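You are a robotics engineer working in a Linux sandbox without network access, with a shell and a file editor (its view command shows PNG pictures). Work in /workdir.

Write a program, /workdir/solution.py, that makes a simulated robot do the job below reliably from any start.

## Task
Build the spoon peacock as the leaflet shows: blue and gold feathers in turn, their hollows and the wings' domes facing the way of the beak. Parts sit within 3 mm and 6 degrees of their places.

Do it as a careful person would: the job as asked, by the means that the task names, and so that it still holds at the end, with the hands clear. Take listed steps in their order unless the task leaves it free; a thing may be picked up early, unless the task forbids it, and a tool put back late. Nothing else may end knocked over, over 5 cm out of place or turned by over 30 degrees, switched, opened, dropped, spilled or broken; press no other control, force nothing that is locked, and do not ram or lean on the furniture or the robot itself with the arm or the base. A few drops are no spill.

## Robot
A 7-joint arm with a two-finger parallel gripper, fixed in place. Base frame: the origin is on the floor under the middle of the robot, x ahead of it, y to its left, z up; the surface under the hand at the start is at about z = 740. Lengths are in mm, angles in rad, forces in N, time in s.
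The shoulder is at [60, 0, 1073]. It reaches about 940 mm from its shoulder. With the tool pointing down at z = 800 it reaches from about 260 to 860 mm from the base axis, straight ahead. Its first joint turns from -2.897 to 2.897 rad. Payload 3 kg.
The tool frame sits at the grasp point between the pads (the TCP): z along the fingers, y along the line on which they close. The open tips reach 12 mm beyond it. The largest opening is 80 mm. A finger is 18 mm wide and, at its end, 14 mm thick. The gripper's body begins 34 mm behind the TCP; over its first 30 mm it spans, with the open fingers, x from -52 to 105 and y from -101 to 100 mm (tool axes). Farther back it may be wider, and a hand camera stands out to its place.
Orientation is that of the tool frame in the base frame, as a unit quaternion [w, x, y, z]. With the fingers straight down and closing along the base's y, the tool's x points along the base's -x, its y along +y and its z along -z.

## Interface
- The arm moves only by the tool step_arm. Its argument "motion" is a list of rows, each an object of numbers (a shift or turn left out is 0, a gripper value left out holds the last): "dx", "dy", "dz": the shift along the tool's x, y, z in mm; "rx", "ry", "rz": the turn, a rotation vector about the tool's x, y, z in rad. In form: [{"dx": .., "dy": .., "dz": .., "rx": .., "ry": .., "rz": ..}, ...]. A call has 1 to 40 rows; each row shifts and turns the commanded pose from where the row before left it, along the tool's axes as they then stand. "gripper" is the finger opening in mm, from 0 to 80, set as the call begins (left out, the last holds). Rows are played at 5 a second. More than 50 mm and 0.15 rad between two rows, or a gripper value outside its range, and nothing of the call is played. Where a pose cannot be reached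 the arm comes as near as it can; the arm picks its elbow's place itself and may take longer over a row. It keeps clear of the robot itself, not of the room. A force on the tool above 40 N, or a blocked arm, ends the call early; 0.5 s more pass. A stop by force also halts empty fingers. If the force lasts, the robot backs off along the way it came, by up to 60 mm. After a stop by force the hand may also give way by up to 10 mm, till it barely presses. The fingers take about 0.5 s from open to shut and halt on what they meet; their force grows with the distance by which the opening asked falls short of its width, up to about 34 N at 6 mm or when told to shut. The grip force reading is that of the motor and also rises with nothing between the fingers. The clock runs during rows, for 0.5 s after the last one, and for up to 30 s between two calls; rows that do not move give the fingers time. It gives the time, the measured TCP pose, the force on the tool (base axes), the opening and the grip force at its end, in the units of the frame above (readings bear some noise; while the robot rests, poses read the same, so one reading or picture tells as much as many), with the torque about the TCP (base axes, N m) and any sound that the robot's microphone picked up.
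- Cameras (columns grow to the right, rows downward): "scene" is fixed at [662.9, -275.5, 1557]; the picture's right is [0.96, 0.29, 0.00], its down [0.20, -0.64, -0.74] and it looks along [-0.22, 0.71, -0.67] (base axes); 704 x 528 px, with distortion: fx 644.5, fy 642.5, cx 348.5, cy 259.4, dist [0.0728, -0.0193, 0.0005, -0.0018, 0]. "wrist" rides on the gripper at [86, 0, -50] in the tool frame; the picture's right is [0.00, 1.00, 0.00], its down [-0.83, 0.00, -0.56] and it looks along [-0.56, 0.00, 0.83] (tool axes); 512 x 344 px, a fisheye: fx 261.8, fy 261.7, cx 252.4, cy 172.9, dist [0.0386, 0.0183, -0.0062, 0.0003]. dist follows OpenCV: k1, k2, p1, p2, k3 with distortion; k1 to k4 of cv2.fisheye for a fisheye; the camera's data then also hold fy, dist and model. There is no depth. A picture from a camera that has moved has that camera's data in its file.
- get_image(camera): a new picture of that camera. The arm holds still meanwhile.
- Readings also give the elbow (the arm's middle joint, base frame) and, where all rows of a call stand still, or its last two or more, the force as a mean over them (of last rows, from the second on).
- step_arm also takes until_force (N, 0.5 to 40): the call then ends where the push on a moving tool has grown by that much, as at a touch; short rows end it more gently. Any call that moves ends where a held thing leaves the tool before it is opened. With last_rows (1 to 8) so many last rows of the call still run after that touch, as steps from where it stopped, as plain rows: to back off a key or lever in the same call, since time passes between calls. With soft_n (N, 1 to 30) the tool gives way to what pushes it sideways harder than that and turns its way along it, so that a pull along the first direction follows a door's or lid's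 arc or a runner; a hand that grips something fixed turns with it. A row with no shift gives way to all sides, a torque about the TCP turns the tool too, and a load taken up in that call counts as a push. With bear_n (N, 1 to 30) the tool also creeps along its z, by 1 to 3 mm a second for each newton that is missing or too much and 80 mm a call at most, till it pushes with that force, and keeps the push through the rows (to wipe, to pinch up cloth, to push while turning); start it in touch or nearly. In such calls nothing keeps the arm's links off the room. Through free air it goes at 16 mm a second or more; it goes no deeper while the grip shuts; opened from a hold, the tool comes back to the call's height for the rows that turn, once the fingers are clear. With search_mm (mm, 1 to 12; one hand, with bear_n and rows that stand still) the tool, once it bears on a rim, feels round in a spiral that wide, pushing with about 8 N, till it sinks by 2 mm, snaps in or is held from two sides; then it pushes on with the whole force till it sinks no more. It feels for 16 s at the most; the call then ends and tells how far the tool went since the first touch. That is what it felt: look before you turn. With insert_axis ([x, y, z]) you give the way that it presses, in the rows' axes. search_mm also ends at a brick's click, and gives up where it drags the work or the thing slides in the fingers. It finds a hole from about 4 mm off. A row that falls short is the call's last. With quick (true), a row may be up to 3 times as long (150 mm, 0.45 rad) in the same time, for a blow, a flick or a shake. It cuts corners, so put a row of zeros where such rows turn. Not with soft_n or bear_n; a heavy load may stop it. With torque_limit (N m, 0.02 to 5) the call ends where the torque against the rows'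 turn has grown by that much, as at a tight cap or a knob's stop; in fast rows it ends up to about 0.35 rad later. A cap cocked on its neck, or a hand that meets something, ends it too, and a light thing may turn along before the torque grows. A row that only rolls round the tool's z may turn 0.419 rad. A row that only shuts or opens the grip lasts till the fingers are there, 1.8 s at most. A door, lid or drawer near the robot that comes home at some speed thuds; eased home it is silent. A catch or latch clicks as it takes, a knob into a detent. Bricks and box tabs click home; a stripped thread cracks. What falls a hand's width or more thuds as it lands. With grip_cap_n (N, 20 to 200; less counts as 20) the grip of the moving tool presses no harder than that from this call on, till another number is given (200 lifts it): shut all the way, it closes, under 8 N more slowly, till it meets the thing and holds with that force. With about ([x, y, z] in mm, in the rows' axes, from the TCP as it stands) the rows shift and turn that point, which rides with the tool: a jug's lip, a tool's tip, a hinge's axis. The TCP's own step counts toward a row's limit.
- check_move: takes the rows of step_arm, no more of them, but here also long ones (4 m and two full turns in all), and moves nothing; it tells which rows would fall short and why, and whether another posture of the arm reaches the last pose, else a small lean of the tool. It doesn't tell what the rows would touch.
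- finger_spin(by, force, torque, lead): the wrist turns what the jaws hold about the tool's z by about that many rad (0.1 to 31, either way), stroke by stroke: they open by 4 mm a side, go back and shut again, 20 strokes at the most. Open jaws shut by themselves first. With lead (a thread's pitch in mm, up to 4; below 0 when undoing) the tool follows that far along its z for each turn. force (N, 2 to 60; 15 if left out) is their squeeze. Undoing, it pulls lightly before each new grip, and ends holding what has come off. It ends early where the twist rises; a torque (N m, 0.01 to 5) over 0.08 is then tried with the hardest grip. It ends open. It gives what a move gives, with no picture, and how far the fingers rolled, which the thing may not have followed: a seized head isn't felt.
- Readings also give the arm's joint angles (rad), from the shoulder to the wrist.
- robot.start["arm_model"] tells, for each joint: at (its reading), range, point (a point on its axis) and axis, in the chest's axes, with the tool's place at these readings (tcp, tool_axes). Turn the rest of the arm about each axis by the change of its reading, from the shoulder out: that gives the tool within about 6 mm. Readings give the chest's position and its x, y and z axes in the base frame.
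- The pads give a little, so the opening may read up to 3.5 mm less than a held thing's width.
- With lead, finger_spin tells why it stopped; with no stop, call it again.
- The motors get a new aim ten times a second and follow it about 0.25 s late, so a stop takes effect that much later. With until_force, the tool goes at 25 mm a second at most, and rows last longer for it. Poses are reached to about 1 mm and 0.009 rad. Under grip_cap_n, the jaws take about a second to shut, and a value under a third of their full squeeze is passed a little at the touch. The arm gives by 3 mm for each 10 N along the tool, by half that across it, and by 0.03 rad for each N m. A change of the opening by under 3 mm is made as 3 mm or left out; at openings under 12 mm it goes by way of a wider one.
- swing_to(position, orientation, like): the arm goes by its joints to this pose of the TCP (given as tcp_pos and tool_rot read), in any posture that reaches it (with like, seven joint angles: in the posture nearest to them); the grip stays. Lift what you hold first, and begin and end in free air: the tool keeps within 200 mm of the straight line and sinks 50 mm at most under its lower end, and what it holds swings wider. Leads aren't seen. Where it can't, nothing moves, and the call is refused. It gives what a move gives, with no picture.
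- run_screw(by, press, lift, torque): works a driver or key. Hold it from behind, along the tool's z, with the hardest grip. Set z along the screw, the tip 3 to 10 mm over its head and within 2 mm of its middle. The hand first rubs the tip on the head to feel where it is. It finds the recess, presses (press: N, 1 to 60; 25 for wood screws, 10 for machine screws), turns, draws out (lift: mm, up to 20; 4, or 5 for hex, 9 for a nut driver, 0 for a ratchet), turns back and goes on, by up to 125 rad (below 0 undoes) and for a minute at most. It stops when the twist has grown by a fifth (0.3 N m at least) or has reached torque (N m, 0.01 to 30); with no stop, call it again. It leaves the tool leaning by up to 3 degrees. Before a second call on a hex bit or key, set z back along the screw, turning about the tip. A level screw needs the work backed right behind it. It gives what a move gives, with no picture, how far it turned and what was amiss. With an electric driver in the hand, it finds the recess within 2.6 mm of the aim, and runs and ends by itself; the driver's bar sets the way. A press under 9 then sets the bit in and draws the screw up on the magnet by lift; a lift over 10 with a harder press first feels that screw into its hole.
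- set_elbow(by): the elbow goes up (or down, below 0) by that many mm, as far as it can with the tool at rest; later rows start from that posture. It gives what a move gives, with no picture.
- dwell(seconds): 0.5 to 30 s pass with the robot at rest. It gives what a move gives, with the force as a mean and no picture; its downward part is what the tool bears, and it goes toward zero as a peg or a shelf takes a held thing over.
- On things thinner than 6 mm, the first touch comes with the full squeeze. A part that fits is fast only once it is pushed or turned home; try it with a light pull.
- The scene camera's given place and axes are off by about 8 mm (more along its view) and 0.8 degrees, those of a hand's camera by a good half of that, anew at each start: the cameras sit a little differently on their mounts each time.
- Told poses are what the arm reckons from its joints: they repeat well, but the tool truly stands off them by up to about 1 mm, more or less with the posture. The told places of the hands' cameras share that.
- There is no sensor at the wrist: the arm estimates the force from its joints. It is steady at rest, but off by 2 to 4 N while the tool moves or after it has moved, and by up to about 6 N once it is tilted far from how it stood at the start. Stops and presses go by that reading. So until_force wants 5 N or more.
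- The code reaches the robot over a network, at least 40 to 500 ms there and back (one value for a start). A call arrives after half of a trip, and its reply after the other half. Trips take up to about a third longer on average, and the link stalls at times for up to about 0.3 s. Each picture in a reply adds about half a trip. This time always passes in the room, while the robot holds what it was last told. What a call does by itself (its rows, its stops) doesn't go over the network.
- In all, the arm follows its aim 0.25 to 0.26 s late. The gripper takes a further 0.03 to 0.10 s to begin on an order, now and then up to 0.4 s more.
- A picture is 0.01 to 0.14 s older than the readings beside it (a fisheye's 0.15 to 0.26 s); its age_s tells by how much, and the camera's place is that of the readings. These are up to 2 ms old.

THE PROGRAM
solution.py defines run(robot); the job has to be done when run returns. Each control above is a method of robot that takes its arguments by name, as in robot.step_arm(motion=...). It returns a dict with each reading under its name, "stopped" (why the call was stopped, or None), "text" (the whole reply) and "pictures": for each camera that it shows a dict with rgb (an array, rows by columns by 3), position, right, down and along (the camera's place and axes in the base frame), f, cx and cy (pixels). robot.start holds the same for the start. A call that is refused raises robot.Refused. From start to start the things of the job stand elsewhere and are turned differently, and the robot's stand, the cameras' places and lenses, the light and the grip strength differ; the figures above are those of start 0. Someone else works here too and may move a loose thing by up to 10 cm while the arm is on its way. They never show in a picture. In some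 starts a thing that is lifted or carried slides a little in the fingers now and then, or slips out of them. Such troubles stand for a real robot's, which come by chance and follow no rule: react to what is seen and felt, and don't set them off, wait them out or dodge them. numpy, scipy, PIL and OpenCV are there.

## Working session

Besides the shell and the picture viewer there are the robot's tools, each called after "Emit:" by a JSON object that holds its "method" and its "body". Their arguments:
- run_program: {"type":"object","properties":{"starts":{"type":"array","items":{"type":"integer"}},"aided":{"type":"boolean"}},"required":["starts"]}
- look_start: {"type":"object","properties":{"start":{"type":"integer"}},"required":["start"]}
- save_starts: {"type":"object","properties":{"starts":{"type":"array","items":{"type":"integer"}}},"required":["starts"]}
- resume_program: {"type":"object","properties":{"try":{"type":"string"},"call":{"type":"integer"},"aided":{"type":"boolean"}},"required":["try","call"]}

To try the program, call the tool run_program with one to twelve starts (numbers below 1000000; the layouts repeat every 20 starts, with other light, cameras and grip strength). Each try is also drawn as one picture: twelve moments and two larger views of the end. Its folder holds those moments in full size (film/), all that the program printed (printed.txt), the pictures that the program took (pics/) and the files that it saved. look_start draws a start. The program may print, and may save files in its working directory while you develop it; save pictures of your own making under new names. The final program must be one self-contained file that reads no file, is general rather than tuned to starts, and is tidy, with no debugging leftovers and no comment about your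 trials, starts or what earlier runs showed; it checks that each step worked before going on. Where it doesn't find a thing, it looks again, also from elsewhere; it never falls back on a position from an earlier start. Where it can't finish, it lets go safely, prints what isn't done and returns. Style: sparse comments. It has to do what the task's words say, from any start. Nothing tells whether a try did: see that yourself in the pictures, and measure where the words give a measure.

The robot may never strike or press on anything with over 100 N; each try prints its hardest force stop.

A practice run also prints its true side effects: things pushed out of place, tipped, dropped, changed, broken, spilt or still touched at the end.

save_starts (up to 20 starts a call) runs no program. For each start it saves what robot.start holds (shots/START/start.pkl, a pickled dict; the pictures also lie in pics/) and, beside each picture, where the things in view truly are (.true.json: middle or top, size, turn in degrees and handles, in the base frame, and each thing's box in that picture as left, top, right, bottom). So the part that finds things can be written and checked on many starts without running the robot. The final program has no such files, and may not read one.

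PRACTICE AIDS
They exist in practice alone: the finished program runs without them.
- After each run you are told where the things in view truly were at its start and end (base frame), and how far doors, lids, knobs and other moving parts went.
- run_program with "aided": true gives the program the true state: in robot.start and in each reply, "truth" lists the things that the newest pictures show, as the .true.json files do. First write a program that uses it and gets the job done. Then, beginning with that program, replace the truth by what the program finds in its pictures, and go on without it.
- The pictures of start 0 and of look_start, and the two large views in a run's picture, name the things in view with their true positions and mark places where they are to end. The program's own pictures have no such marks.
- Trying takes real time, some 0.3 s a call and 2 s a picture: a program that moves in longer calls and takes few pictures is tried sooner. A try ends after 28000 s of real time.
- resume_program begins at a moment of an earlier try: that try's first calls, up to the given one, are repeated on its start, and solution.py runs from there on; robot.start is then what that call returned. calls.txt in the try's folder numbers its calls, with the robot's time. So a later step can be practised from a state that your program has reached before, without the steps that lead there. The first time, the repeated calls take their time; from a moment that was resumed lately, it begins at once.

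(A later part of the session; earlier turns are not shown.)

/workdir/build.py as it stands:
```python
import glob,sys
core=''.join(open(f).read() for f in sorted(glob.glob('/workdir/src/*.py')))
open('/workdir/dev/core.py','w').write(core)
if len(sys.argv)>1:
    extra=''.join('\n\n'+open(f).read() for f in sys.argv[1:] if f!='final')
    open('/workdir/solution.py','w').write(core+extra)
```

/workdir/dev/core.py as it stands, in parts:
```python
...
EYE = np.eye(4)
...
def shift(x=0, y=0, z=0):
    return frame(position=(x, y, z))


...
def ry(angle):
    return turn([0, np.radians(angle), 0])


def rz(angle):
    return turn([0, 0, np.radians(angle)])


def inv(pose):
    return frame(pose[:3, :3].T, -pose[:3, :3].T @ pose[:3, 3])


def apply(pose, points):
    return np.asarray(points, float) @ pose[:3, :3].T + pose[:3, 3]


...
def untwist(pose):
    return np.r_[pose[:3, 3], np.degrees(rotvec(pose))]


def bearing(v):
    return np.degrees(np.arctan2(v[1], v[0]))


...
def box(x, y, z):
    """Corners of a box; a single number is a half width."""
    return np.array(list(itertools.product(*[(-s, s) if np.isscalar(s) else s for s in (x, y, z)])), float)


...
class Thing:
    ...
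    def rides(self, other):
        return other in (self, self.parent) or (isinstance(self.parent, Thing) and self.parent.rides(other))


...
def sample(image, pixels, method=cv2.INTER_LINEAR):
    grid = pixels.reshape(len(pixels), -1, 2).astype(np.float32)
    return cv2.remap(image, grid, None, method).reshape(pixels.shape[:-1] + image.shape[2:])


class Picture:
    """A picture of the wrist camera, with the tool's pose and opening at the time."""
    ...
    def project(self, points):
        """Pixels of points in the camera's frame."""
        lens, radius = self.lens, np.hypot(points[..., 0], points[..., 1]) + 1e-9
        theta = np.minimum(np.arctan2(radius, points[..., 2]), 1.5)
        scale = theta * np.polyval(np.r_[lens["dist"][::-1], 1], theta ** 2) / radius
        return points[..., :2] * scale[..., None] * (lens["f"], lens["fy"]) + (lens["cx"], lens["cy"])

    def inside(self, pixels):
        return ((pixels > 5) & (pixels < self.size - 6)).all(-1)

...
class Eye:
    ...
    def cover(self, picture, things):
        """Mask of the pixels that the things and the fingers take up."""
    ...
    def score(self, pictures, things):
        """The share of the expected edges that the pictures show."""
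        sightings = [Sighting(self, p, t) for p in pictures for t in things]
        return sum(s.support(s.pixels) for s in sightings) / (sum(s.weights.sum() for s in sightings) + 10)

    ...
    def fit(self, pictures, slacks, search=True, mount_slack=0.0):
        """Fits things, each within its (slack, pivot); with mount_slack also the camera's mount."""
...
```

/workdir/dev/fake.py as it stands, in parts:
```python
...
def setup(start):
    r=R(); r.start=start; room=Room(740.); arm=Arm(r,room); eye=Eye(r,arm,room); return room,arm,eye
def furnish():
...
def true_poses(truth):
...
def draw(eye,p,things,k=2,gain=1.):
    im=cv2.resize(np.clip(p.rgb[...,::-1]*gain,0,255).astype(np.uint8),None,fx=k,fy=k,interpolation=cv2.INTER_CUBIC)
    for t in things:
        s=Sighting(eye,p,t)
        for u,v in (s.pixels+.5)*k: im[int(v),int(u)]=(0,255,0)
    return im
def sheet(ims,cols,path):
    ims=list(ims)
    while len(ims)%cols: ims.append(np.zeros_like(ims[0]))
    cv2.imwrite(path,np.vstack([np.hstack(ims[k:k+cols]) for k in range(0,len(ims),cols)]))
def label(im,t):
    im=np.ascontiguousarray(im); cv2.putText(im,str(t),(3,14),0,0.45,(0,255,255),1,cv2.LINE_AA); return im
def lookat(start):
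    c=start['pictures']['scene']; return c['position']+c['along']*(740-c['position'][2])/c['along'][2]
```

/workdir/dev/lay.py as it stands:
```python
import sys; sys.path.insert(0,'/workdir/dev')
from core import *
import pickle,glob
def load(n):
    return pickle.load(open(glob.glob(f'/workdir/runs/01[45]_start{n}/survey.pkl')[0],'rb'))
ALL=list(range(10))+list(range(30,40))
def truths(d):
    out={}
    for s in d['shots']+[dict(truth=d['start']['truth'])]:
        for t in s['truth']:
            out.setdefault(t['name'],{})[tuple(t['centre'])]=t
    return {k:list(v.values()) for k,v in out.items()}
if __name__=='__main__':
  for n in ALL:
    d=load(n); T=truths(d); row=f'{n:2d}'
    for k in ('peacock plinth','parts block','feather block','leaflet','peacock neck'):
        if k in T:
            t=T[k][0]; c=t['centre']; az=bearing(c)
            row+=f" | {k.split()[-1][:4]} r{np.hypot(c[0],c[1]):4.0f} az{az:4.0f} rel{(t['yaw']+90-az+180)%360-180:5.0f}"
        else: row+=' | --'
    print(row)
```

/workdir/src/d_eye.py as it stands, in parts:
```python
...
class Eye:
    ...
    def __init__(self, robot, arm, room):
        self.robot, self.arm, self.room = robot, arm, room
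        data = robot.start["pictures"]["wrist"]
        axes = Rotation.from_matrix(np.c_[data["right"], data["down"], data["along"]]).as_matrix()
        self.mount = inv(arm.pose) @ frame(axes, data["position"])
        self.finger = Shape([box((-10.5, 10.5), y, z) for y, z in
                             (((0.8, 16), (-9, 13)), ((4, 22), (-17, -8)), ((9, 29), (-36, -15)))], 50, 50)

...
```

View /workdir/v/a.png

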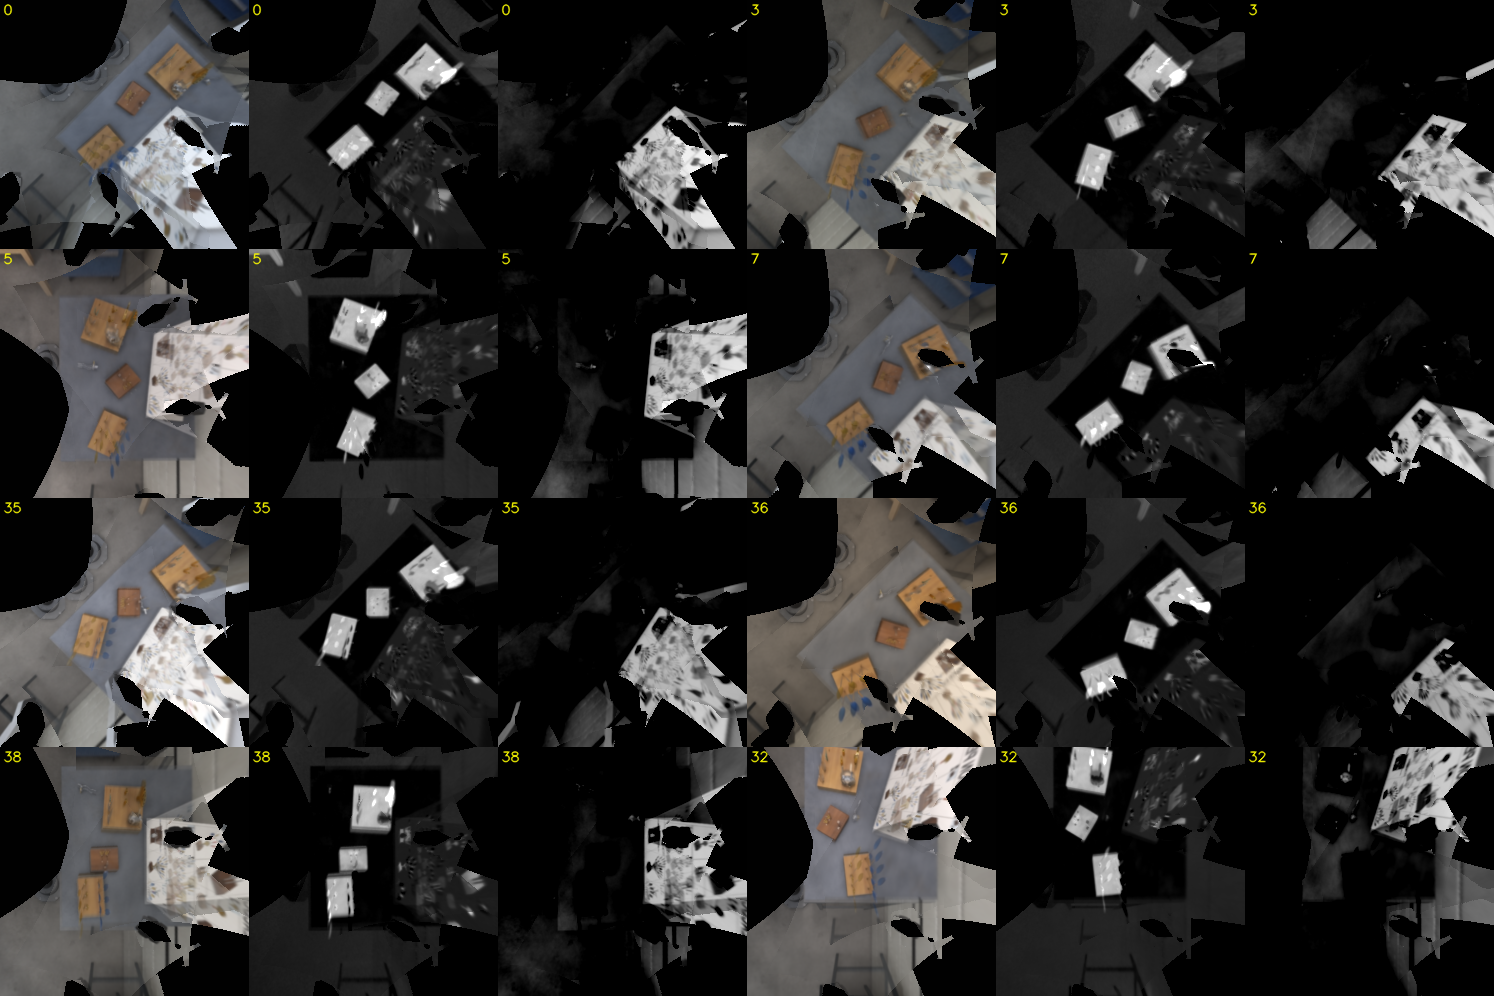

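```bash
cd /workdir && cat > src/e_survey.py <<'E'


# ---------------------------------------------------------------- finding things on the table

def level(reach, angle, sag=0.0):
    """Slack of a thing that stands on the table."""
    return (reach, reach, sag, sag / 5, sag / 5, angle), EYE


class Finder:
    """Lays pictures onto a level plane and matches templates there."""

    def __init__(self, eye, centre):
        self.eye, self.centre = eye, np.array(centre[:2])

    def plane(self, pictures, height, cell, feature):
        """A feature of the log colours over the plane, as the mean of the pictures that show each place."""
        steps = np.arange(-720, 721, cell)
        x, y = np.meshgrid(self.centre[0] + steps, self.centre[1] + steps)
        grid = np.dstack([x, y, np.full(x.shape, self.eye.room.table + height)])
        middle = np.linalg.norm(grid[..., :2] - self.centre, axis=2) < 300
        total, weight = np.zeros(x.shape), np.zeros(x.shape)
        for picture in pictures:
            points = apply(inv(picture.tool @ self.eye.mount), grid)
            pixels = picture.project(points)
            colours = np.log(sample(cv2.GaussianBlur(picture.rgb, (0, 0), cell / 4), pixels) + 8)
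            free = sample(self.eye.cover(picture, self.eye.room.things), pixels, cv2.INTER_NEAREST) == 0
            free &= picture.inside(pixels)
            if (free & middle).any():
                share = free / (points ** 2).sum(2) ** 2
                total += share * feature(colours, colours[free & middle])
                weight += share
        return grid, (total / np.maximum(weight, 1e-20)).astype(np.float32)

    @staticmethod
    def match(grid, feature, templates, count):
        """The best places for the templates: merit, place and which template."""
        best, which = np.full(feature.shape, -np.inf), np.zeros(feature.shape, int)
        for index, template in enumerate(templates):
            answer = cv2.filter2D(feature, -1, template.astype(np.float32))
            which[answer > best], best = index, np.maximum(best, answer)
        for _ in range(count):
            at = np.unravel_index(best.argmax(), best.shape)
            yield best[at], grid[at], which[at]
            best[np.linalg.norm(grid - grid[at], axis=2) < 50] = -np.inf

    def flat(self, grid, feature, inside, around, yaws, count):
        ring = around & ~inside
        template, middle = inside / inside.sum() - 0.6 * ring / ring.sum(), (len(inside) - 1) / 2
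        turned = (cv2.warpAffine(template, cv2.getRotationMatrix2D((middle, middle), -yaw, 1), template.shape)
                  for yaw in yaws)
        return [(merit, shift(*place[:2], self.eye.room.table) @ rz(yaws[index]))
                for merit, place, index in self.match(grid, feature, turned, count)]

    def boards(self, pictures, thing):
        """Likely poses of a wooden board, by its warm colour."""
        def warmth(colours, usual):
            return np.clip((colours @ (1, 0, -1) - np.quantile(usual @ (1, 0, -1), 0.3)) / 0.3 - 0.6, 0, 1)

        width, depth, height = thing.shape.corners[:8].max(0)
        x, y = np.abs(np.meshgrid(*[np.arange(-190, 191, 5)] * 2))
        found = self.flat(*self.plane(pictures, height, 5, warmth), (x < width) & (y < depth),
                          (x < width + 30) & (y < depth + 30), np.arange(0, 180, 3.0), 2)
        turns = (0, 90, 180, 270) if width - depth < 10 else (0, 180)
        return [(merit, pose @ rz(angle)) for merit, pose in found for angle in turns]

    def sheets(self, pictures):
        """Likely poses of the leaflet, by its white lower edge."""
        def whiteness(colours, usual):
            return np.clip((colours.min(2) - np.quantile(usual.min(1), 0.4)) / 0.5 - 0.3, 0, 1)

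        x, y = np.meshgrid(*[np.arange(-270, 271, 5)] * 2)
        return self.flat(*self.plane(pictures, 0, 5, whiteness), (abs(x) < 210) & (y > 0) & (y < 35),
                         (abs(x) < 260) & (y > -35) & (y < 25), bearing(self.centre) - np.arange(20, 160, 2.0), 4)

    def strays(self, pictures, thing, rests, height=0, cell=2.5):
        """Likely poses of a small thing that lies about in one of its resting poses."""
        def oddness(colours, _):
            ground = cv2.medianBlur((colours * 45).astype(np.uint8), 17) / 45
            return np.clip(np.linalg.norm(colours - ground, axis=2) / 0.5, 0, 1)

        poses, templates = [], []
        for rest, yaw in itertools.product(rests, np.arange(0, 360, 7.5)):
            pose = rz(yaw) @ rest
            points = apply(pose, thing.shape.points)
            middle = (points.min(0) + points.max(0)) / 2 * (1, 1, 0)
            mask = np.zeros((71, 71), np.uint8)
            for index in range(len(thing.shape.faces)):
                corners = ((points - middle)[thing.shape.owner == index, :2] / cell + 35) * 8
                cv2.fillConvexPoly(mask, cv2.convexHull(corners.astype(np.int32)), 255, cv2.LINE_AA, 3)
            template = cv2.GaussianBlur(mask / 255, (0, 0), 0.7) - cv2.GaussianBlur(mask / 255, (0, 0), 4)
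            poses.append(shift(*-middle) @ pose)
            templates.append(template / np.maximum(template, 0).sum())
        grid, feature = self.plane(pictures, height + 4, cell, oddness)
        return [(merit, shift(*place - (0, 0, 4)) @ poses[index])
                for merit, place, index in self.match(grid, feature, templates, 6)]
E
cat > dev/t3.py <<'E'
from fake import *
for n in (ALL if len(sys.argv)<2 else map(int,sys.argv[1:])):
    d=load(n); room,arm,eye=setup(d['start']); t0=time.time()
    P=[Picture(s['data'],s['tool'],s['opening']) for s in d['shots']]
    T=furnish(); tp={}
    for s in d['shots']+[d['start']]: tp={**true_poses(s['truth']),**tp}
    F=Finder(eye,rz(bearing(lookat(d['start'])))[:3,0]*620); row=f'{n:2d}'; done={}
    for name in ('block','rack','plinth','leaflet','neck'):
        t=T[name]; group=[x for x in T.values() if x.rides(t)]
        cands=F.sheets(P) if name=='leaflet' else F.strays(P,t,[shift(z=4)@ry(87.5)@rz(-4.6)]) if name=='neck' else F.boards(P,t)
        room.things+=group; res=[]
        slack={'leaflet':((20,8,2,1,.4,3),EYE),'neck':((1,3,3,4,0,3),shift(z=60))}.get(name,level(6,3,2))
        for m,pose in cands:
            if m<0.7*cands[0][0]: continue
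            t.pose=pose; eye.fit(P,{t:slack}); res.append((m+np.mean([eye.score(P,[x]) for x in group]),m,t.pose))
        res.sort(key=lambda r:-r[0]); t.pose=res[0][2]
        if name!='neck':
            done[t]=level(6,3,.5) if name!='leaflet' else slack; eye.fit(P,done,False,1.)
        e=untwist(inv(tp[name])@t.pose)[[0,1,5]].round().astype(int) if name in tp else ''
        if name=='neck': e=(apply(t.pose,(0,-11.7,51))-tp[name][:3,3]).round().astype(int)
        row+=f' |{name[:2]} m{cands[0][0]:.2f}/{cands[1 if name in("leaflet","neck") else -1][0]:.2f} s'+','.join(f'{r[0]-r[1]:.2f}' for r in res[:2])+f' {e}'
    print(row,f'{time.time()-t0:.0f}s',flush=True)
    if len(sys.argv)>1: sheet([draw(eye,p,room.things,1) for p in P],2,'/workdir/v/a.png')
E
python build.py; cd dev; python t3.py
```

```text
 0 |bl m0.82/0.66 s0.35,0.22 [ 2 -1 -1] |ra m0.90/0.65 s0.50,0.23 [ 3 -1  0] |pl m0.92/0.54 s0.63,0.53 [1 0 0] |le m0.79/0.70 s0.84,0.68  |ne m0.52/0.51 s0.39,0.41 [  91 -459    0] 4s
 1 |bl m0.81/0.64 s0.49,0.23 [2 2 0] |ra m0.90/0.65 s0.52,0.23 [1 2 0] |pl m0.91/0.64 s0.60,0.52 [ 1 -1  0] |le m0.61/0.60 s0.86,0.28  |ne m0.59/0.51 s0.36,0.41 [522 719   0] 4s
 2 |bl m0.84/0.66 s0.45,0.23 [ 4  1 -1] |ra m0.90/0.63 s0.49,0.23 [3 2 0] |pl m0.92/0.79 s0.61,0.53 [ 3  0 -1] |le m0.60/0.59 s0.87,0.23  |ne m0.61/0.58 s0.50,0.44 [534 466  -1] 4s
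 3 |bl m0.77/0.69 s0.31,0.21 [ -5 -15   0] |ra m0.90/0.66 s0.33,0.24 [17 -5  0] |pl m0.91/0.50 s0.43,0.38 [ 4 14  0] |le m0.73/0.73 s0.59,0.37  |ne m0.59/0.55 s0.43,0.45 [-358  657    0] 4s
 4 |bl m0.81/0.62 s0.39,0.24 [-3  1  1] |ra m0.92/0.66 s0.49,0.24 [-1 -2  1] |pl m0.90/0.49 s0.63,0.52 [-2  2  0] |le m0.68/0.68 s0.84,0.79  |ne m0.56/0.56 s0.42,0.41 [-96 707   0] 4s
 5 |bl m0.79/0.65 s0.39,0.20 [4 2 0] |ra m0.90/0.67 s0.53,0.23 [2 1 0] |pl m0.91/0.68 s0.62,0.53 [-2  0  0] |le m0.75/0.69 s0.82,0.82  |ne m0.64/0.56 s0.40,0.43 [451 746   0] 4s
 6 |bl m0.82/0.63 s0.44,0.23 [ 1 -3  0] |ra m0.91/0.67 s0.50,0.24 [2 0 0] |pl m0.90/0.52 s0.63,0.53 [-1 -2  0] |le m0.62/0.59 s0.83,0.22  |ne m0.58/0.57 s0.40,0.40 [-30 808  -1] 4s
 7 |bl m0.69/0.54 s0.38,0.21 [3 2 0] |ra m0.88/0.68 s0.57,0.21 [ 0 -2  0] |pl m0.92/0.52 s0.64,0.54 [0 0 0] |le m0.67/0.67 s0.36,0.27  |ne m0.55/0.55 s0.44,0.44 [-185  831    0] 4s
 8 |bl m0.75/0.64 s0.43,0.20 [-2  3  1] |ra m0.90/0.67 s0.47,0.22 [-1 -2  0] |pl m0.91/0.52 s0.63,0.53 [ 0 -1  0] |le m0.66/0.65 s0.85,0.25  |ne m0.56/0.54 s0.44,0.40 [-600  812   -1] 4s
 9 |bl m0.82/0.64 s0.40,0.25 [ 7 -1 -1] |ra m0.87/0.65 s0.53,0.20 [ 5 -2 -1] |pl m0.91/0.62 s0.65,0.56 [ 5  5 -1] |le m0.53/0.50 s0.22,0.22  |ne m0.55/0.50 s0.43,0.48 [ 536 1045    0] 4s
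30 |bl m0.84/0.66 s0.35,0.27 [0 1 0] |ra m0.91/0.64 s0.52,0.25 [ 0 -1  0] |pl m0.90/0.47 s0.71,0.61 [0 0 0] |le m0.69/0.64 s0.86,0.31  |ne m0.56/0.56 s0.48,0.45 [ 147 -418   -1] 4s
31 |bl m0.83/0.64 s0.37,0.24 [1 0 0] |ra m0.91/0.66 s0.55,0.23 [1 0 0] |pl m0.91/0.50 s0.65,0.56 [0 2 0] |le m0.63/0.61 s0.90,0.25  |ne m0.58/0.55 s0.46,0.38 [-773  877   -1] 4s
32 |bl m0.83/0.64 s0.45,0.23 [4 0 0] |ra m0.92/0.64 s0.45,0.22 [2 0 0] |pl m0.92/0.50 s0.71,0.62 [ 1 -2  0] |le m0.69/0.66 s0.33,0.23  |ne m0.61/0.60 s0.39,0.46 [313 939   0] 4s
33 |bl m0.79/0.66 s0.34,0.20 [9 8 0] |ra m0.88/0.65 s0.38,0.18 [-5 10  0] |pl m0.88/0.50 s0.50,0.45 [-5 10  0] |le m0.58/0.54 s0.25,0.26  |ne m0.57/0.56 s0.40,0.40 [-154  928    0] 4s
34 |bl m0.77/0.69 s0.37,0.19 [-2 -1  0] |ra m0.89/0.67 s0.52,0.20 [-1 -1  0] |pl m0.92/0.53 s0.67,0.57 [ 0 -1  0] |le m0.67/0.64 s0.83,0.72  |ne m0.51/0.48 s0.44,0.39 [ 260 -387    0] 4s
35 |bl m0.79/0.64 s0.36,0.23 [-2 -4  0] |ra m0.89/0.66 s0.48,0.26 [ 1 -2  0] |pl m0.93/0.54 s0.65,0.55 [1 0 0] |le m0.75/0.67 s0.86,0.79  |ne m0.58/0.58 s0.44,0.43 [-129  610   -1] 4s
36 |bl m0.69/0.67 s0.37,0.19 [4 2 0] |ra m0.82/0.70 s0.41,0.15 [2 4 0] |pl m0.90/0.53 s0.64,0.53 [-5  0  0] |le m0.70/0.64 s0.86,0.82  |ne m0.56/0.55 s0.39,0.34 [-193  842    0] 4s
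37 |bl m0.80/0.65 s0.46,0.23 [-5  2  1] |ra m0.92/0.67 s0.54,0.25 [-4 -4  1] |pl m0.91/0.52 s0.61,0.51 [5 0 1] |le m0.73/0.64 s0.83,0.71  |ne m0.55/0.55 s0.40,0.38 [-418  662    0] 4s
38 |bl m0.83/0.64 s0.31,0.22 [ 6 12  0] |ra m0.87/0.62 s0.38,0.26 [-7  9  0] |pl m0.88/0.48 s0.49,0.41 [10  7  0] |le m0.70/0.63 s0.73,0.74  |ne m0.58/0.58 s0.42,0.39 [450 857   0] 4s
39 |bl m0.82/0.63 s0.49,0.25 [ 1 -1  0] |ra m0.92/0.63 s0.50,0.27 [1 0 0] |pl m0.92/0.50 s0.66,0.57 [ 0 -2  0] |le m0.46/0.45 s0.29,0.23  |ne m0.58/0.57 s0.40,0.42 [-142  784    0] 4s
```

```bash
cd /workdir && cat > dev/t4.py <<'E'
from fake import *
ims=[]
for n in ALL:
    d=load(n); room,arm,eye=setup(d['start'])
    P=[Picture(s['data'],s['tool'],s['opening']) for s in d['shots']]
    tp={}
    for s in d['shots']+[d['start']]: tp={**true_poses(s['truth']),**tp}
    c=tp['neck'][:3,3]
    g=np.arange(-75,75,1.); x,y=np.meshgrid(g+c[0],g+c[1]); G=np.dstack([x,y,x*0+745])
    for p in P:
        px=p.project(apply(inv(p.tool@eye.mount),G))
        ims.append(label(np.clip(sample(p.rgb,px,cv2.INTER_CUBIC)[...,::-1],0,255).astype(np.uint8),n))
sheet(ims,9,'/workdir/v/a.png')
E
cd dev; python t4.py
```

```text
(no output)
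```

View /workdir/v/a.png

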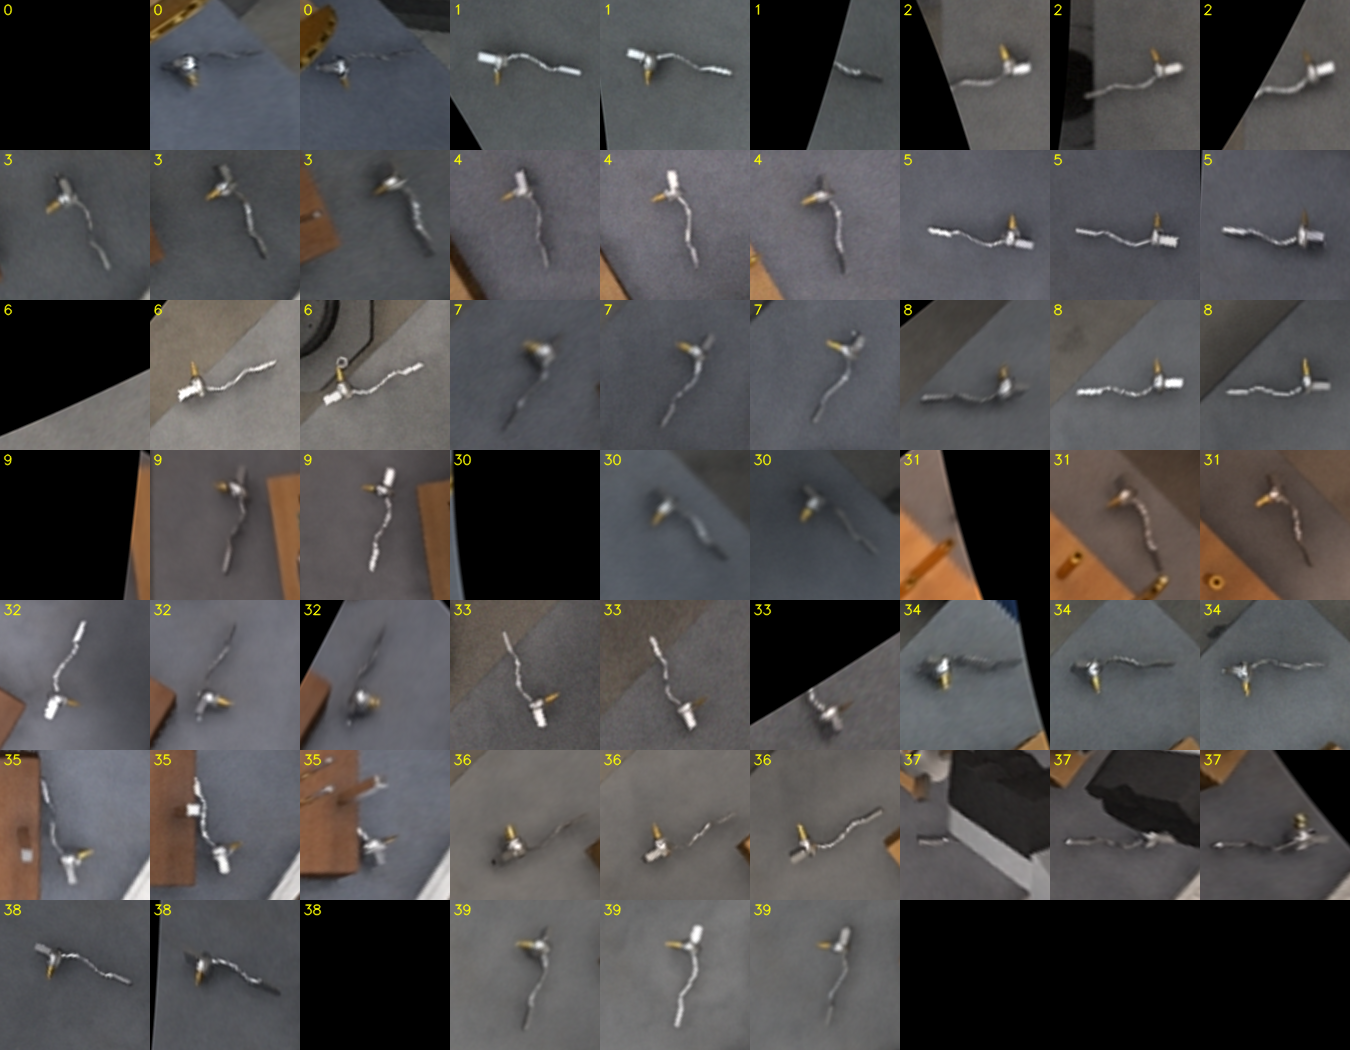

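```bash
cd /workdir && python - <<'E'
s=open('/workdir/src/e_survey.py').read()
old=s[s.index("    def strays("):]
new='''    def strays(self, pictures, thing, rests, height=0, cell=2.5):
        """Likely poses of a small thing that lies about in one of its resting poses."""
        def oddness(colours, _):
            odd = colours - cv2.medianBlur((colours * 45).astype(np.uint8), 17) / 45
            return np.clip(np.hypot(odd.mean(2) / 0.35, (odd[..., 0] - odd[..., 2]) / 0.25), 0, 1.5)

        poses, templates = [], []
        for rest, yaw in itertools.product(rests, np.arange(0, 360, 7.5)):
            pose = rz(yaw) @ rest
            points = apply(pose, thing.shape.points)
            middle = (points.min(0) + points.max(0)) / 2 * (1, 1, 0)
            mask = np.zeros((81, 81), np.uint8)
            for index in range(len(thing.shape.faces)):
                corners = ((points - middle)[thing.shape.owner == index, :2] / cell + 40) * 8
                cv2.fillConvexPoly(mask, cv2.convexHull(corners.astype(np.int32)), 255, cv2.LINE_AA, 3)
            core = cv2.GaussianBlur(mask / 255, (0, 0), 0.7) ** 2
            halo = cv2.GaussianBlur(mask / 255, (0, 0), 6) * (cv2.dilate(mask, np.ones((5, 5))) == 0)
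            poses.append(shift(*-middle) @ pose)
            templates.append(core / core.sum() - 2 * halo / halo.sum())
        grid, feature = self.plane(pictures, height + 4, cell, oddness)
        boards = cKDTree([t.pose[:2, 3] for t in self.eye.room.things if t.parent is None and t is not thing])
        feature *= (boards.query(grid[..., :2])[0] < 400) & (np.linalg.norm(grid[..., :2], axis=2) < 1000)
        return [(merit, shift(*place - (0, 0, 4)) @ poses[index])
                for merit, place, index in self.match(grid, feature, templates, 6)]
'''
open('/workdir/src/e_survey.py','w').write(s.replace(old,new))
E
python build.py; cd dev; python t3.py | cut -c1-3,125-
```

```text
 0 0 s0.84,0.68  |ne m0.65/0.48 s0.42,0.27 [  32 -352   -1] 4s
 1 0.86,0.28  |ne m0.71/0.50 s0.41,0.18 [ 1  0 -1] 4s
 2 9 s0.87,0.23  |ne m0.77/0.62 s0.40,0.44 [514 444   0] 4s
 3 73/0.73 s0.59,0.37  |ne m0.99/0.78 s0.38,0.37 [-300  581    0] 4s
 4 0.68 s0.84,0.79  |ne m0.56/0.45 s0.38,0.39 [-3  1  0] 4s
 5 0.82,0.82  |ne m0.75/0.66 s0.42,0.36 [ 1 -2  0] 4s
 6 9 s0.83,0.22  |ne m0.48/0.45 s0.28,0.30 [-7 -3  0] 4s
 7 0.36,0.27  |ne m0.52/0.41 s0.41,0.49 [-1 -1 -1] 4s
 8 0.65 s0.85,0.25  |ne m0.62/0.44 s0.40,0.15 [1 4 1] 3s
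 9 0.50 s0.22,0.22  |ne m0.76/0.70 s0.44,0.41 [539 803   1] 4s
30 0.86,0.31  |ne m0.50/0.46 s0.45,0.36 [-525   34    0] 4s
31 0,0.25  |ne m0.68/0.54 s0.34,0.39 [-286  879    0] 4s
32 0.33,0.23  |ne m0.72/0.68 s0.35,0.39 [326 500  -1] 4s
33 4 s0.25,0.26  |ne m0.63/0.58 s0.38,0.31 [ 8  1 -1] 4s
34 0.64 s0.83,0.72  |ne m0.48/0.43 s0.35,0.34 [ 2 -1  0] 4s
35 7 s0.86,0.79  |ne m0.60/0.45 s0.41,0.30 [3 2 1] 4s
36 0.86,0.82  |ne m0.43/0.40 s0.35,0.36 [-484  617    0] 4s
37 4 s0.83,0.71  |ne m0.49/0.48 s0.28,0.25 [-452 -308    1] 4s
38 0.63 s0.73,0.74  |ne m0.68/0.65 s0.36,0.30 [ 494 -184    0] 4s
39 5 s0.29,0.23  |ne m0.75/0.67 s0.43,0.45 [594  17   1] 4s
```

```bash
cd /workdir && cat > dev/t5.py <<'E'
from fake import *
import os
def world(n):
    f=f'/workdir/dev/w{n}.pkl'
    d=load(n); room,arm,eye=setup(d['start'])
    P=[Picture(s['data'],s['tool'],s['opening']) for s in d['shots']]
    T=furnish(); tp={}
    for s in d['shots']+[d['start']]: tp={**true_poses(s['truth']),**tp}
    F=Finder(eye,rz(bearing(lookat(d['start'])))[:3,0]*620); done={}
    if os.path.exists(f):
        w=pickle.load(open(f,'rb')); eye.mount=w.pop('mount')
        for k,v in w.items(): T[k].pose=v
        room.things+=[t for k,t in T.items() if k!='neck']; return room,arm,eye,P,T,tp,F
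    for name in ('block','rack','plinth','leaflet'):
        t=T[name]; group=[x for x in T.values() if x.rides(t)]
        cands=F.sheets(P) if name=='leaflet' else F.boards(P,t)
        room.things+=group; res=[]
        slack={'leaflet':((20,8,2,1,.4,3),EYE)}.get(name,level(6,3,2))
        for m,pose in cands:
            if m<0.7*cands[0][0]: continue
            t.pose=pose; eye.fit(P,{t:slack}); res.append((m+np.mean([eye.score(P,[x]) for x in group]),m,t.pose))
        res.sort(key=lambda r:-r[0]); t.pose=res[0][2]
        done[t]=level(6,3,.5) if name!='leaflet' else slack; eye.fit(P,done,False,1.)
    pickle.dump({**{t.name:t.pose for t in done},'mount':eye.mount},open(f,'wb'))
    return room,arm,eye,P,T,tp,F
if __name__=='__main__':
  ims=[]
  for n in map(int,sys.argv[1:]):
    room,arm,eye,P,T,tp,F=world(n); keep={}
    m0=F.match
    def spy(grid,feature,t,c): keep['g'],keep['f']=grid,feature; return m0(grid,feature,t,c)
    F.match=spy
    c=F.strays(P,T['neck'],[shift(z=4)@ry(87.5)@rz(-4.6)])
    im=np.repeat(np.clip(keep['f']*200,0,255).astype(np.uint8)[...,None],3,2)
    px=lambda p: tuple(((p[:2]-keep['g'][0,0,:2])/2.5).astype(int))
    for k,(m,p) in enumerate(c): cv2.putText(im,str(k),px(apply(p,(0,0,50))),0,.5,(0,0,255))
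    cv2.circle(im,px(tp['neck'][:3,3]),25,(0,255,0))
    ims.append(label(im[40:-40,40:-40],n))
  sheet(ims,3,'/workdir/v/a.png')
E
cd dev; python t5.py 0 3 9 31 36 39
```

```text
(no output)
```

View /workdir/v/a.png

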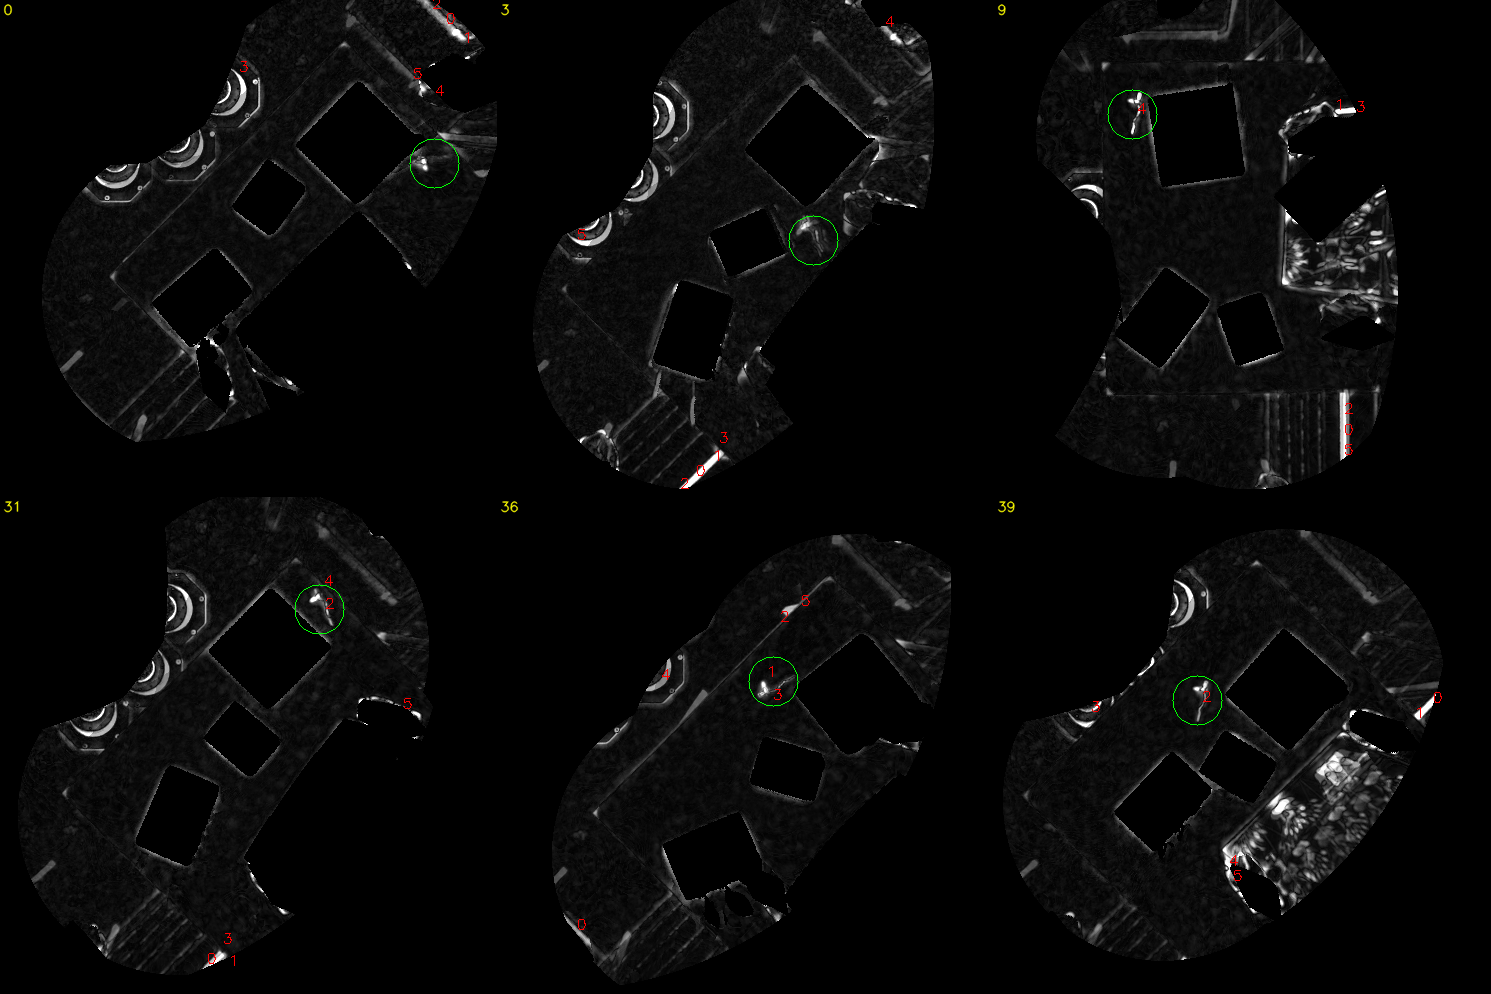

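```bash
cd /workdir && python - <<'E'
s=open('/workdir/src/e_survey.py').read()
old=s[s.index("        x, y = np.meshgrid(*[np.arange(-270"):]
new='''        x, y = np.meshgrid(*[np.arange(-330, 331, 5)] * 2)
        side = abs(x) - 0.15 * y
        return self.flat(*self.plane(pictures, 0, 5, whiteness), (side < 210) & (y > 0) & (y < 110),
                         (side < 290) & (y > -35) & (y < 110), bearing(self.centre) - np.arange(20, 160, 2.0), 4)

    @staticmethod
    def odd(colours):
        return colours - cv2.medianBlur((colours * 45).astype(np.uint8), 17) / 45

    def specks(self, pictures):
        """Places of small golden spots on the table."""
        def gold(colours, _):
            return np.clip(self.odd(colours) @ (0.7, 0.3, -1), 0, 0.5)

        radius = np.hypot(*np.mgrid[-12:13, -12:13])
        template = (radius < 2.5) / (radius < 2.5).sum() - 3 * (radius > 5) / (radius > 5).sum()
        found = list(self.match(*self.plane(pictures, 4, 2.5, gold), [template], 4))
        return [place for merit, place, _ in found if merit > 0.4 * found[0][0]]

    def strays(self, pictures, thing, rests, places, reach, height=0, cell=2.5):
        """Likely poses of a small thing that lies near one of the places in one of its resting poses."""
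        def oddness(colours, _):
            odd = self.odd(colours)
            return np.clip(np.hypot(odd.mean(2) / 0.3, (odd[..., 0] - odd[..., 2]) / 0.25), 0, 1)

        poses, templates = [], []
        for rest, yaw in itertools.product(rests, np.arange(0, 360, 7.5)):
            pose = rz(yaw) @ rest
            points = apply(pose, thing.shape.points)
            middle = (points.min(0) + points.max(0)) / 2 * (1, 1, 0)
            mask = np.zeros((81, 81), np.uint8)
            for index in range(len(thing.shape.faces)):
                corners = ((points - middle)[thing.shape.owner == index, :2] / cell + 40) * 8
                cv2.fillConvexPoly(mask, cv2.convexHull(corners.astype(np.int32)), 255, cv2.LINE_AA, 3)
            core = cv2.GaussianBlur(mask / 255, (0, 0), 0.7) ** 2
            halo = cv2.GaussianBlur(mask / 255, (0, 0), 6) * (cv2.dilate(mask, np.ones((5, 5))) == 0)
            poses.append(shift(*-middle) @ pose)
            templates.append(core / core.sum() - 2 * halo / halo.sum())
        grid, feature = self.plane(pictures, height + 4, cell, oddness)
        feature *= cKDTree(np.array(places)[:, :2]).query(grid[..., :2])[0] < reach
        return [(merit, shift(*place - (0, 0, 4)) @ poses[index])
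                for merit, place, index in self.match(grid, feature, templates, 6)]
'''
open('/workdir/src/e_survey.py','w').write(s.replace(old,new))
s=open('/workdir/src/d_eye.py').read()
s=s.replace("box((-10.5, 10.5), y, z) for y, z in\n                             (((0.8, 16), (-9, 13)), ((4, 22), (-17, -8)), ((9, 29), (-36, -15)))], 50, 50)",
"box(12, y, z) for y, z in\n                             (((0.5, 18), (-9, 15)), ((3, 24), (-17, -8)), ((8, 31), (-36, -15)))], 3, 50)")
open('/workdir/src/d_eye.py','w').write(s)
E
sed -i 's/F.strays(P,t,\[shift(z=4)@ry(87.5)@rz(-4.6)\])/F.strays(P,t,[shift(z=4)@ry(87.5)@rz(-4.6)],sp:=F.specks(P),110)/; s/print(row,/print(row,np.linalg.norm(np.array(sp)-tp["neck"][:3,3],axis=1).round(),/' dev/t3.py
python build.py; cd dev; python t3.py | cut -c1-3,117-
```

```text
 0 0.77/0.67 s0.83,0.71  |ne m0.54/0.47 s0.46,0.19 [ -56 -439   -1] [ 25. 510. 193. 557.] 4s
 1 3/0.60 s0.33,0.26  |ne m0.56/0.38 s0.42 [ 2 -3  1] [ 31. 371. 380. 578.] 4s
 2 0.62/0.60 s0.87,0.24  |ne m0.48/0.36 s0.43,0.31 [ 0 -3  1] [ 30. 611.] 4s
 3  |le m0.66/0.65 s0.65,0.24  |ne m0.47/0.45 s0.24,0.29 [ 298 -576    1] [623. 682. 544.  47.] 4s
 4 e m0.66/0.63 s0.25,0.27  |ne m0.46/0.32 s0.40 [ 1 -1 -1] [ 31. 893. 769. 367.] 4s
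 5 0/0.66 s0.82,0.33  |ne m0.58/0.54 s0.44,0.36 [ 2 -2  0] [ 31. 701. 584. 585.] 4s
 6 0.62/0.61 s0.84,0.28  |ne m0.48/0.40 s0.45,0.44 [ 412 -330   -1] [ 29. 614. 530.] 4s
 7  160 131] |le m0.71/0.65 s0.80,0.28  |ne m0.43/0.41 s0.47,0.43 [120   7   0] [ 32. 311. 170. 160.] 4s
 8 e m0.60/0.59 s0.85,0.25  |ne m0.50/0.39 s0.42,0.38 [0 4 0] [ 30. 557. 508. 584.] 4s
 9 e m0.56/0.53 s0.26,0.25  |ne m0.62/0.47 s0.53,0.46 [ -21 -343   -1] [ 36. 469. 741. 342.] 4s
30 8/0.68 s0.86,0.39  |ne m0.41/0.36 s0.50,0.45 [ 154 -411   -1] [ 31. 464. 418. 542.] 4s
31 .60 s0.90,0.36  |ne m0.53/0.43 s0.43,0.39 [  78 -320    0] [ 30. 290. 409. 384.] 4s
32 3/0.62 s0.29,0.23  |ne m0.50/0.47 s0.39,0.40 [ 0 -1  0] [451.  28. 335. 308.] 4s
33 0.57/0.57 s0.58,0.24  |ne m0.52/0.33 s0.40 [ 4  1 -1] [ 34. 545. 420. 455.] 4s
34 e m0.62/0.61 s0.82,0.27  |ne m0.41/0.32 s0.37,0.34 [ 2 -1  0] [ 29. 477. 401. 522.] 4s
35 0.70/0.67 s0.85,0.26  |ne m0.49/0.39 s0.40,0.25 [3 2 1] [ 33. 633. 703.] 4s
36 3/0.60 s0.84,0.26  |ne m0.46/0.39 s0.30,0.33 [ 521 -384    1] [ 26. 636. 638. 538.] 4s
37 0.62/0.61 s0.85,0.73  |ne m0.40/0.38 s0.40,0.33 [ 102 -671    0] [701. 606. 662. 513.] 4s
38 e m0.71/0.62 s0.70,0.70  |ne m0.41/0.32 s0.33,0.30 [11 -3 -1] [ 22. 327.] 4s
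39 0.48/0.48 s0.33,0.24  |ne m0.50/0.46 s0.46,0.37 [-1 -1  0] [ 31. 731. 339. 379.] 4s
```

```bash
cd /workdir && cat > dev/t6.py <<'E'
from fake import *
start=pickle.load(open('/workdir/shots/11/start.pkl','rb'))
room,arm,eye=setup(start)
D=pickle.load(open('/workdir/runs/010_start11/shots.pkl','rb'))
def pic(p):
    arm.reading=p['read']; return Picture(p,arm.pose,arm.opening)
print([(k,p['tag']) for k,p in enumerate(D)])
D2=pickle.load(open('/workdir/runs/013_start11/shots.pkl','rb'))
print([(k,p['tag']) for k,p in enumerate(D2)])
D3=pickle.load(open('/workdir/runs/006_start11/shots.pkl','rb'))
print([(k,p['tag']) for k,p in enumerate(D3)])
E
cd dev; python t6.py; cat ba11b.py
```

```text
[(0, 'pre plinth'), (1, 'held plinth'), (2, 'up plinth'), (3, 'plinth'), (4, 'pre fan'), (5, 'held fan'), (6, 'up fan'), (7, 'over fan'), (8, 'in fan'), (9, 'let fan'), (10, 'left fan'), (11, 'pre tube'), (12, 'held tube'), (13, 'up tube'), (14, 'over tube'), (15, 'in tube'), (16, 'let tube'), (17, 'left tube'), (18, 'pre tube'), (19, 'held tube'), (20, 'up tube'), (21, 'over tube'), (22, 'in tube'), (23, 'let tube'), (24, 'left tube'), (25, 'pre body'), (26, 'held body'), (27, 'up body'), (28, 'over body'), (29, 'in body'), (30, 'let body'), (31, 'left body'), (32, 'pre wing'), (33, 'held wing'), (34, 'up wing'), (35, 'over wing'), (36, 'in wing'), (37, 'let wing'), (38, 'left wing'), (39, 'pre wing'), (40, 'held wing'), (41, 'up wing'), (42, 'over wing'), (43, 'in wing'), (44, 'let wing'), (45, 'left wing'), (46, 'pre neck'), (47, 'held neck'), (48, 'up neck')]
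[(0, 'fan'), (1, 'fan front'), (2, 'fan side'), (3, 'pre feather'), (4, 'held feather'), (5, 'up feather'), (6, 'f3'), (7, 'near feather'), (8, 'over feather'), (9, 'in feather')]
[(0, 'body 135 56 135'), (1, 'body 180 56 135'), (2, 'body 225 56 135'), (3, 'body 270 56 135'), (4, 'body 315 56 135'), (5, 'body 315 80 145'), (6, 'body 270 88 150'), (7, 'body 225 88 150'), (8, 'body 225 72 140'), (9, 'body 225 40 130'), (10, 'body 190 40 130'), (11, 'body 260 40 130'), (12, 'fan 135 56 125'), (13, 'fan 180 56 125'), (14, 'fan 225 56 125'), (15, 'fan 270 56 125'), (16, 'fan 315 56 125'), (17, 'fan 315 80 135'), (18, 'fan 270 88 140'), (19, 'fan 225 88 140'), (20, 'fan 225 72 130'), (21, 'fan 225 40 130'), (22, 'fan 190 40 130'), (23, 'fan 260 40 130'), (24, 'tubes 135 56 165'), (25, 'tubes 180 56 165'), (26, 'tubes 225 56 165'), (27, 'tubes 270 56 165'), (28, 'tubes 315 56 165'), (29, 'tubes 315 80 170'), (30, 'tubes 270 88 175'), (31, 'tubes 225 88 175'), (32, 'tubes 225 72 165'), (33, 'tubes 225 40 140'), (34, 'tubes 190 40 140'), (35, 'tubes 260 40 140'), (36, 'wing 135 56 125'), (37, 'wing 180 56 125'), (38, 'wing 225 56 125'), (39, 'wing 270 56 125'), (40, 'wing 315 56 125'), (41, 'wing 315 80 135'), (42, 'wing 270 88 140'), (43, 'wing 225 88 140'), (44, 'wing 225 72 130'), (45, 'wing 225 40 130'), (46, 'wing 190 40 130'), (47, 'wing 260 40 130'), (48, 'crest 135 56 155'), (49, 'crest 180 56 155'), (50, 'crest 225 56 155'), (51, 'crest 270 56 155'), (52, 'crest 315 56 155'), (53, 'crest 315 80 160'), (54, 'crest 270 88 165'), (55, 'crest 225 88 165'), (56, 'crest 225 72 155'), (57, 'crest 225 40 130'), (58, 'crest 190 40 130'), (59, 'crest 260 40 130'), (60, 'plinth 135 56 130'), (61, 'plinth 180 56 130'), (62, 'plinth 225 56 130'), (63, 'plinth 270 56 130'), (64, 'plinth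 315 56 130'), (65, 'plinth 315 80 140'), (66, 'plinth 270 88 145'), (67, 'plinth 225 88 145'), (68, 'plinth 225 72 135'), (69, 'plinth 225 40 130'), (70, 'plinth 190 40 130'), (71, 'plinth 260 40 130'), (72, 'neck 135 56 115'), (73, 'neck 180 56 115'), (74, 'neck 225 56 115'), (75, 'neck 225 88 135'), (76, 'neck 180 88 135'), (77, 'feather 160 56 130'), (78, 'feather 203 56 130'), (79, 'feather 248 56 130'), (80, 'feather 293 56 130'), (81, 'feather 248 88 145'), (82, 'feather 203 88 145'), (83, 'feather 203 35 130')]
import sys; sys.path.insert(0,'/workdir/dev')
from vis import *
from scipy.optimize import least_squares
S=pickle.load(open('/workdir/runs/006_start11/shots.pkl','rb'))[:72]
B0=T(Rz(D(-45)),[635,140,740])@T(p=[-45,-70,0])
P0=T(Rz(D(-139)),[484,347,740])
med=np.std([cv2.GaussianBlur(p['rgb'][...,0].astype(np.float32),(0,0),1) for p in S],0)
mask=cv2.dilate(cv2.morphologyEx((med<19).astype(np.uint8),cv2.MORPH_OPEN,np.ones((5,5))),np.ones((13,13))); mask[:200]=0
t=(np.arange(30)+.5)/15-1; t=t*0.94
U=np.vstack([np.c_[t,t*0+s] for s in(-1,1)]+[np.c_[t*0+s,t] for s in(-1,1)]); TT=np.vstack([np.tile([1,0,0.],(60,1)),np.tile([0,1,0.],(60,1))])
def pts(x):
    B=B0@T(Rz(x[8]),[x[6],x[7],0]); Pl=P0@T(Rz(x[14]),[x[12],x[13],0])
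    return np.vstack([app(B,np.c_[U*x[9:11]/2,np.full(120,x[11])]),app(Pl,np.c_[U*x[15:17]/2,np.full(120,x[17])])]),np.vstack([TT@B[:3,:3].T,TT@Pl[:3,:3].T])
x=np.r_[np.zeros(6),0,0,0,210,200,20,0,0,0,140,110,24,np.zeros(4)]
V=np.zeros((len(S),6))
BASE=[campose(p) if sys.argv[2]=="cam" else T(quat2R(p["read"]["tool_rot"]),p["read"]["tcp_pos"])@CAM for p in S]
def cam(i,x,v): return BASE[i]@dT(v)@dT(x[:6])
def pp(p,x):
    q=dict(p); q['f']=p['f']+x[18]; q['fy']=p['fy']+x[18]; q['cx']=p['cx']+x[19]; q['cy']=p['cy']+x[20]; q['dist']=p['dist']+np.r_[x[21],0,0,0]; return q
free=int(sys.argv[1])
for it,reach in enumerate((14,10,6,4,3,2,2,2,2)):
    P,Tn=pts(x); obs=[]
    for i,p in enumerate(S):
        grad(p); u,n,w=measure(pp(p,x),cam(i,x,V[i]),P,Tn,reach)
        ui=np.clip(u.round().astype(int),0,[511,343]); w[mask[ui[:,1],ui[:,0]]>0]=0
        obs.append((u,n,w>2.5))
    for k in range(3):
        H=np.zeros((22+6*len(S),)*2); g=np.zeros(len(H)); R=[]
        for i,(p,(u,n,ok)) in enumerate(zip(S,obs)):
            f=lambda y:((proj(pp(p,y),pts(y)[0],cam(i,y,y[22:]))-u)*n).sum(1)[ok]
            y=np.r_[x,V[i]]; r=f(y); J=np.array([(f(y+1e-4*e)-r)/1e-4 for e in np.eye(28)]).T
            w=1/(1+(r/(0.15*reach))**2)**2/0.5**2; idx=np.r_[:22,22+6*i:28+6*i]
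            H[np.ix_(idx,idx)]+=J.T@(J*w[:,None]); g[idx]+=J.T@(w*r); R+=list(r)
        pr=np.r_[np.zeros(18),[1e-3 if free else 1e8]*4,np.tile(np.r_[[1/.3**2]*3,[1/.0015**2]*3]*(1 if it>3 else 100),len(S))]
        H+=np.diag(pr+1e-9); g+=pr*np.r_[x,V.ravel()]
        d=-np.linalg.solve(H,g); x=x+d[:22]; V=V+d[22:].reshape(-1,6)
    print(reach,len(R),np.median(np.abs(R)).round(3))
print(x[:3],np.degrees(x[3:6]),x[6:12],x[12:18],x[18:]); print(V.std(0)*[1,1,1,1e3,1e3,1e3])
print(np.sqrt(np.diag(np.linalg.inv(H)))[:22])
```

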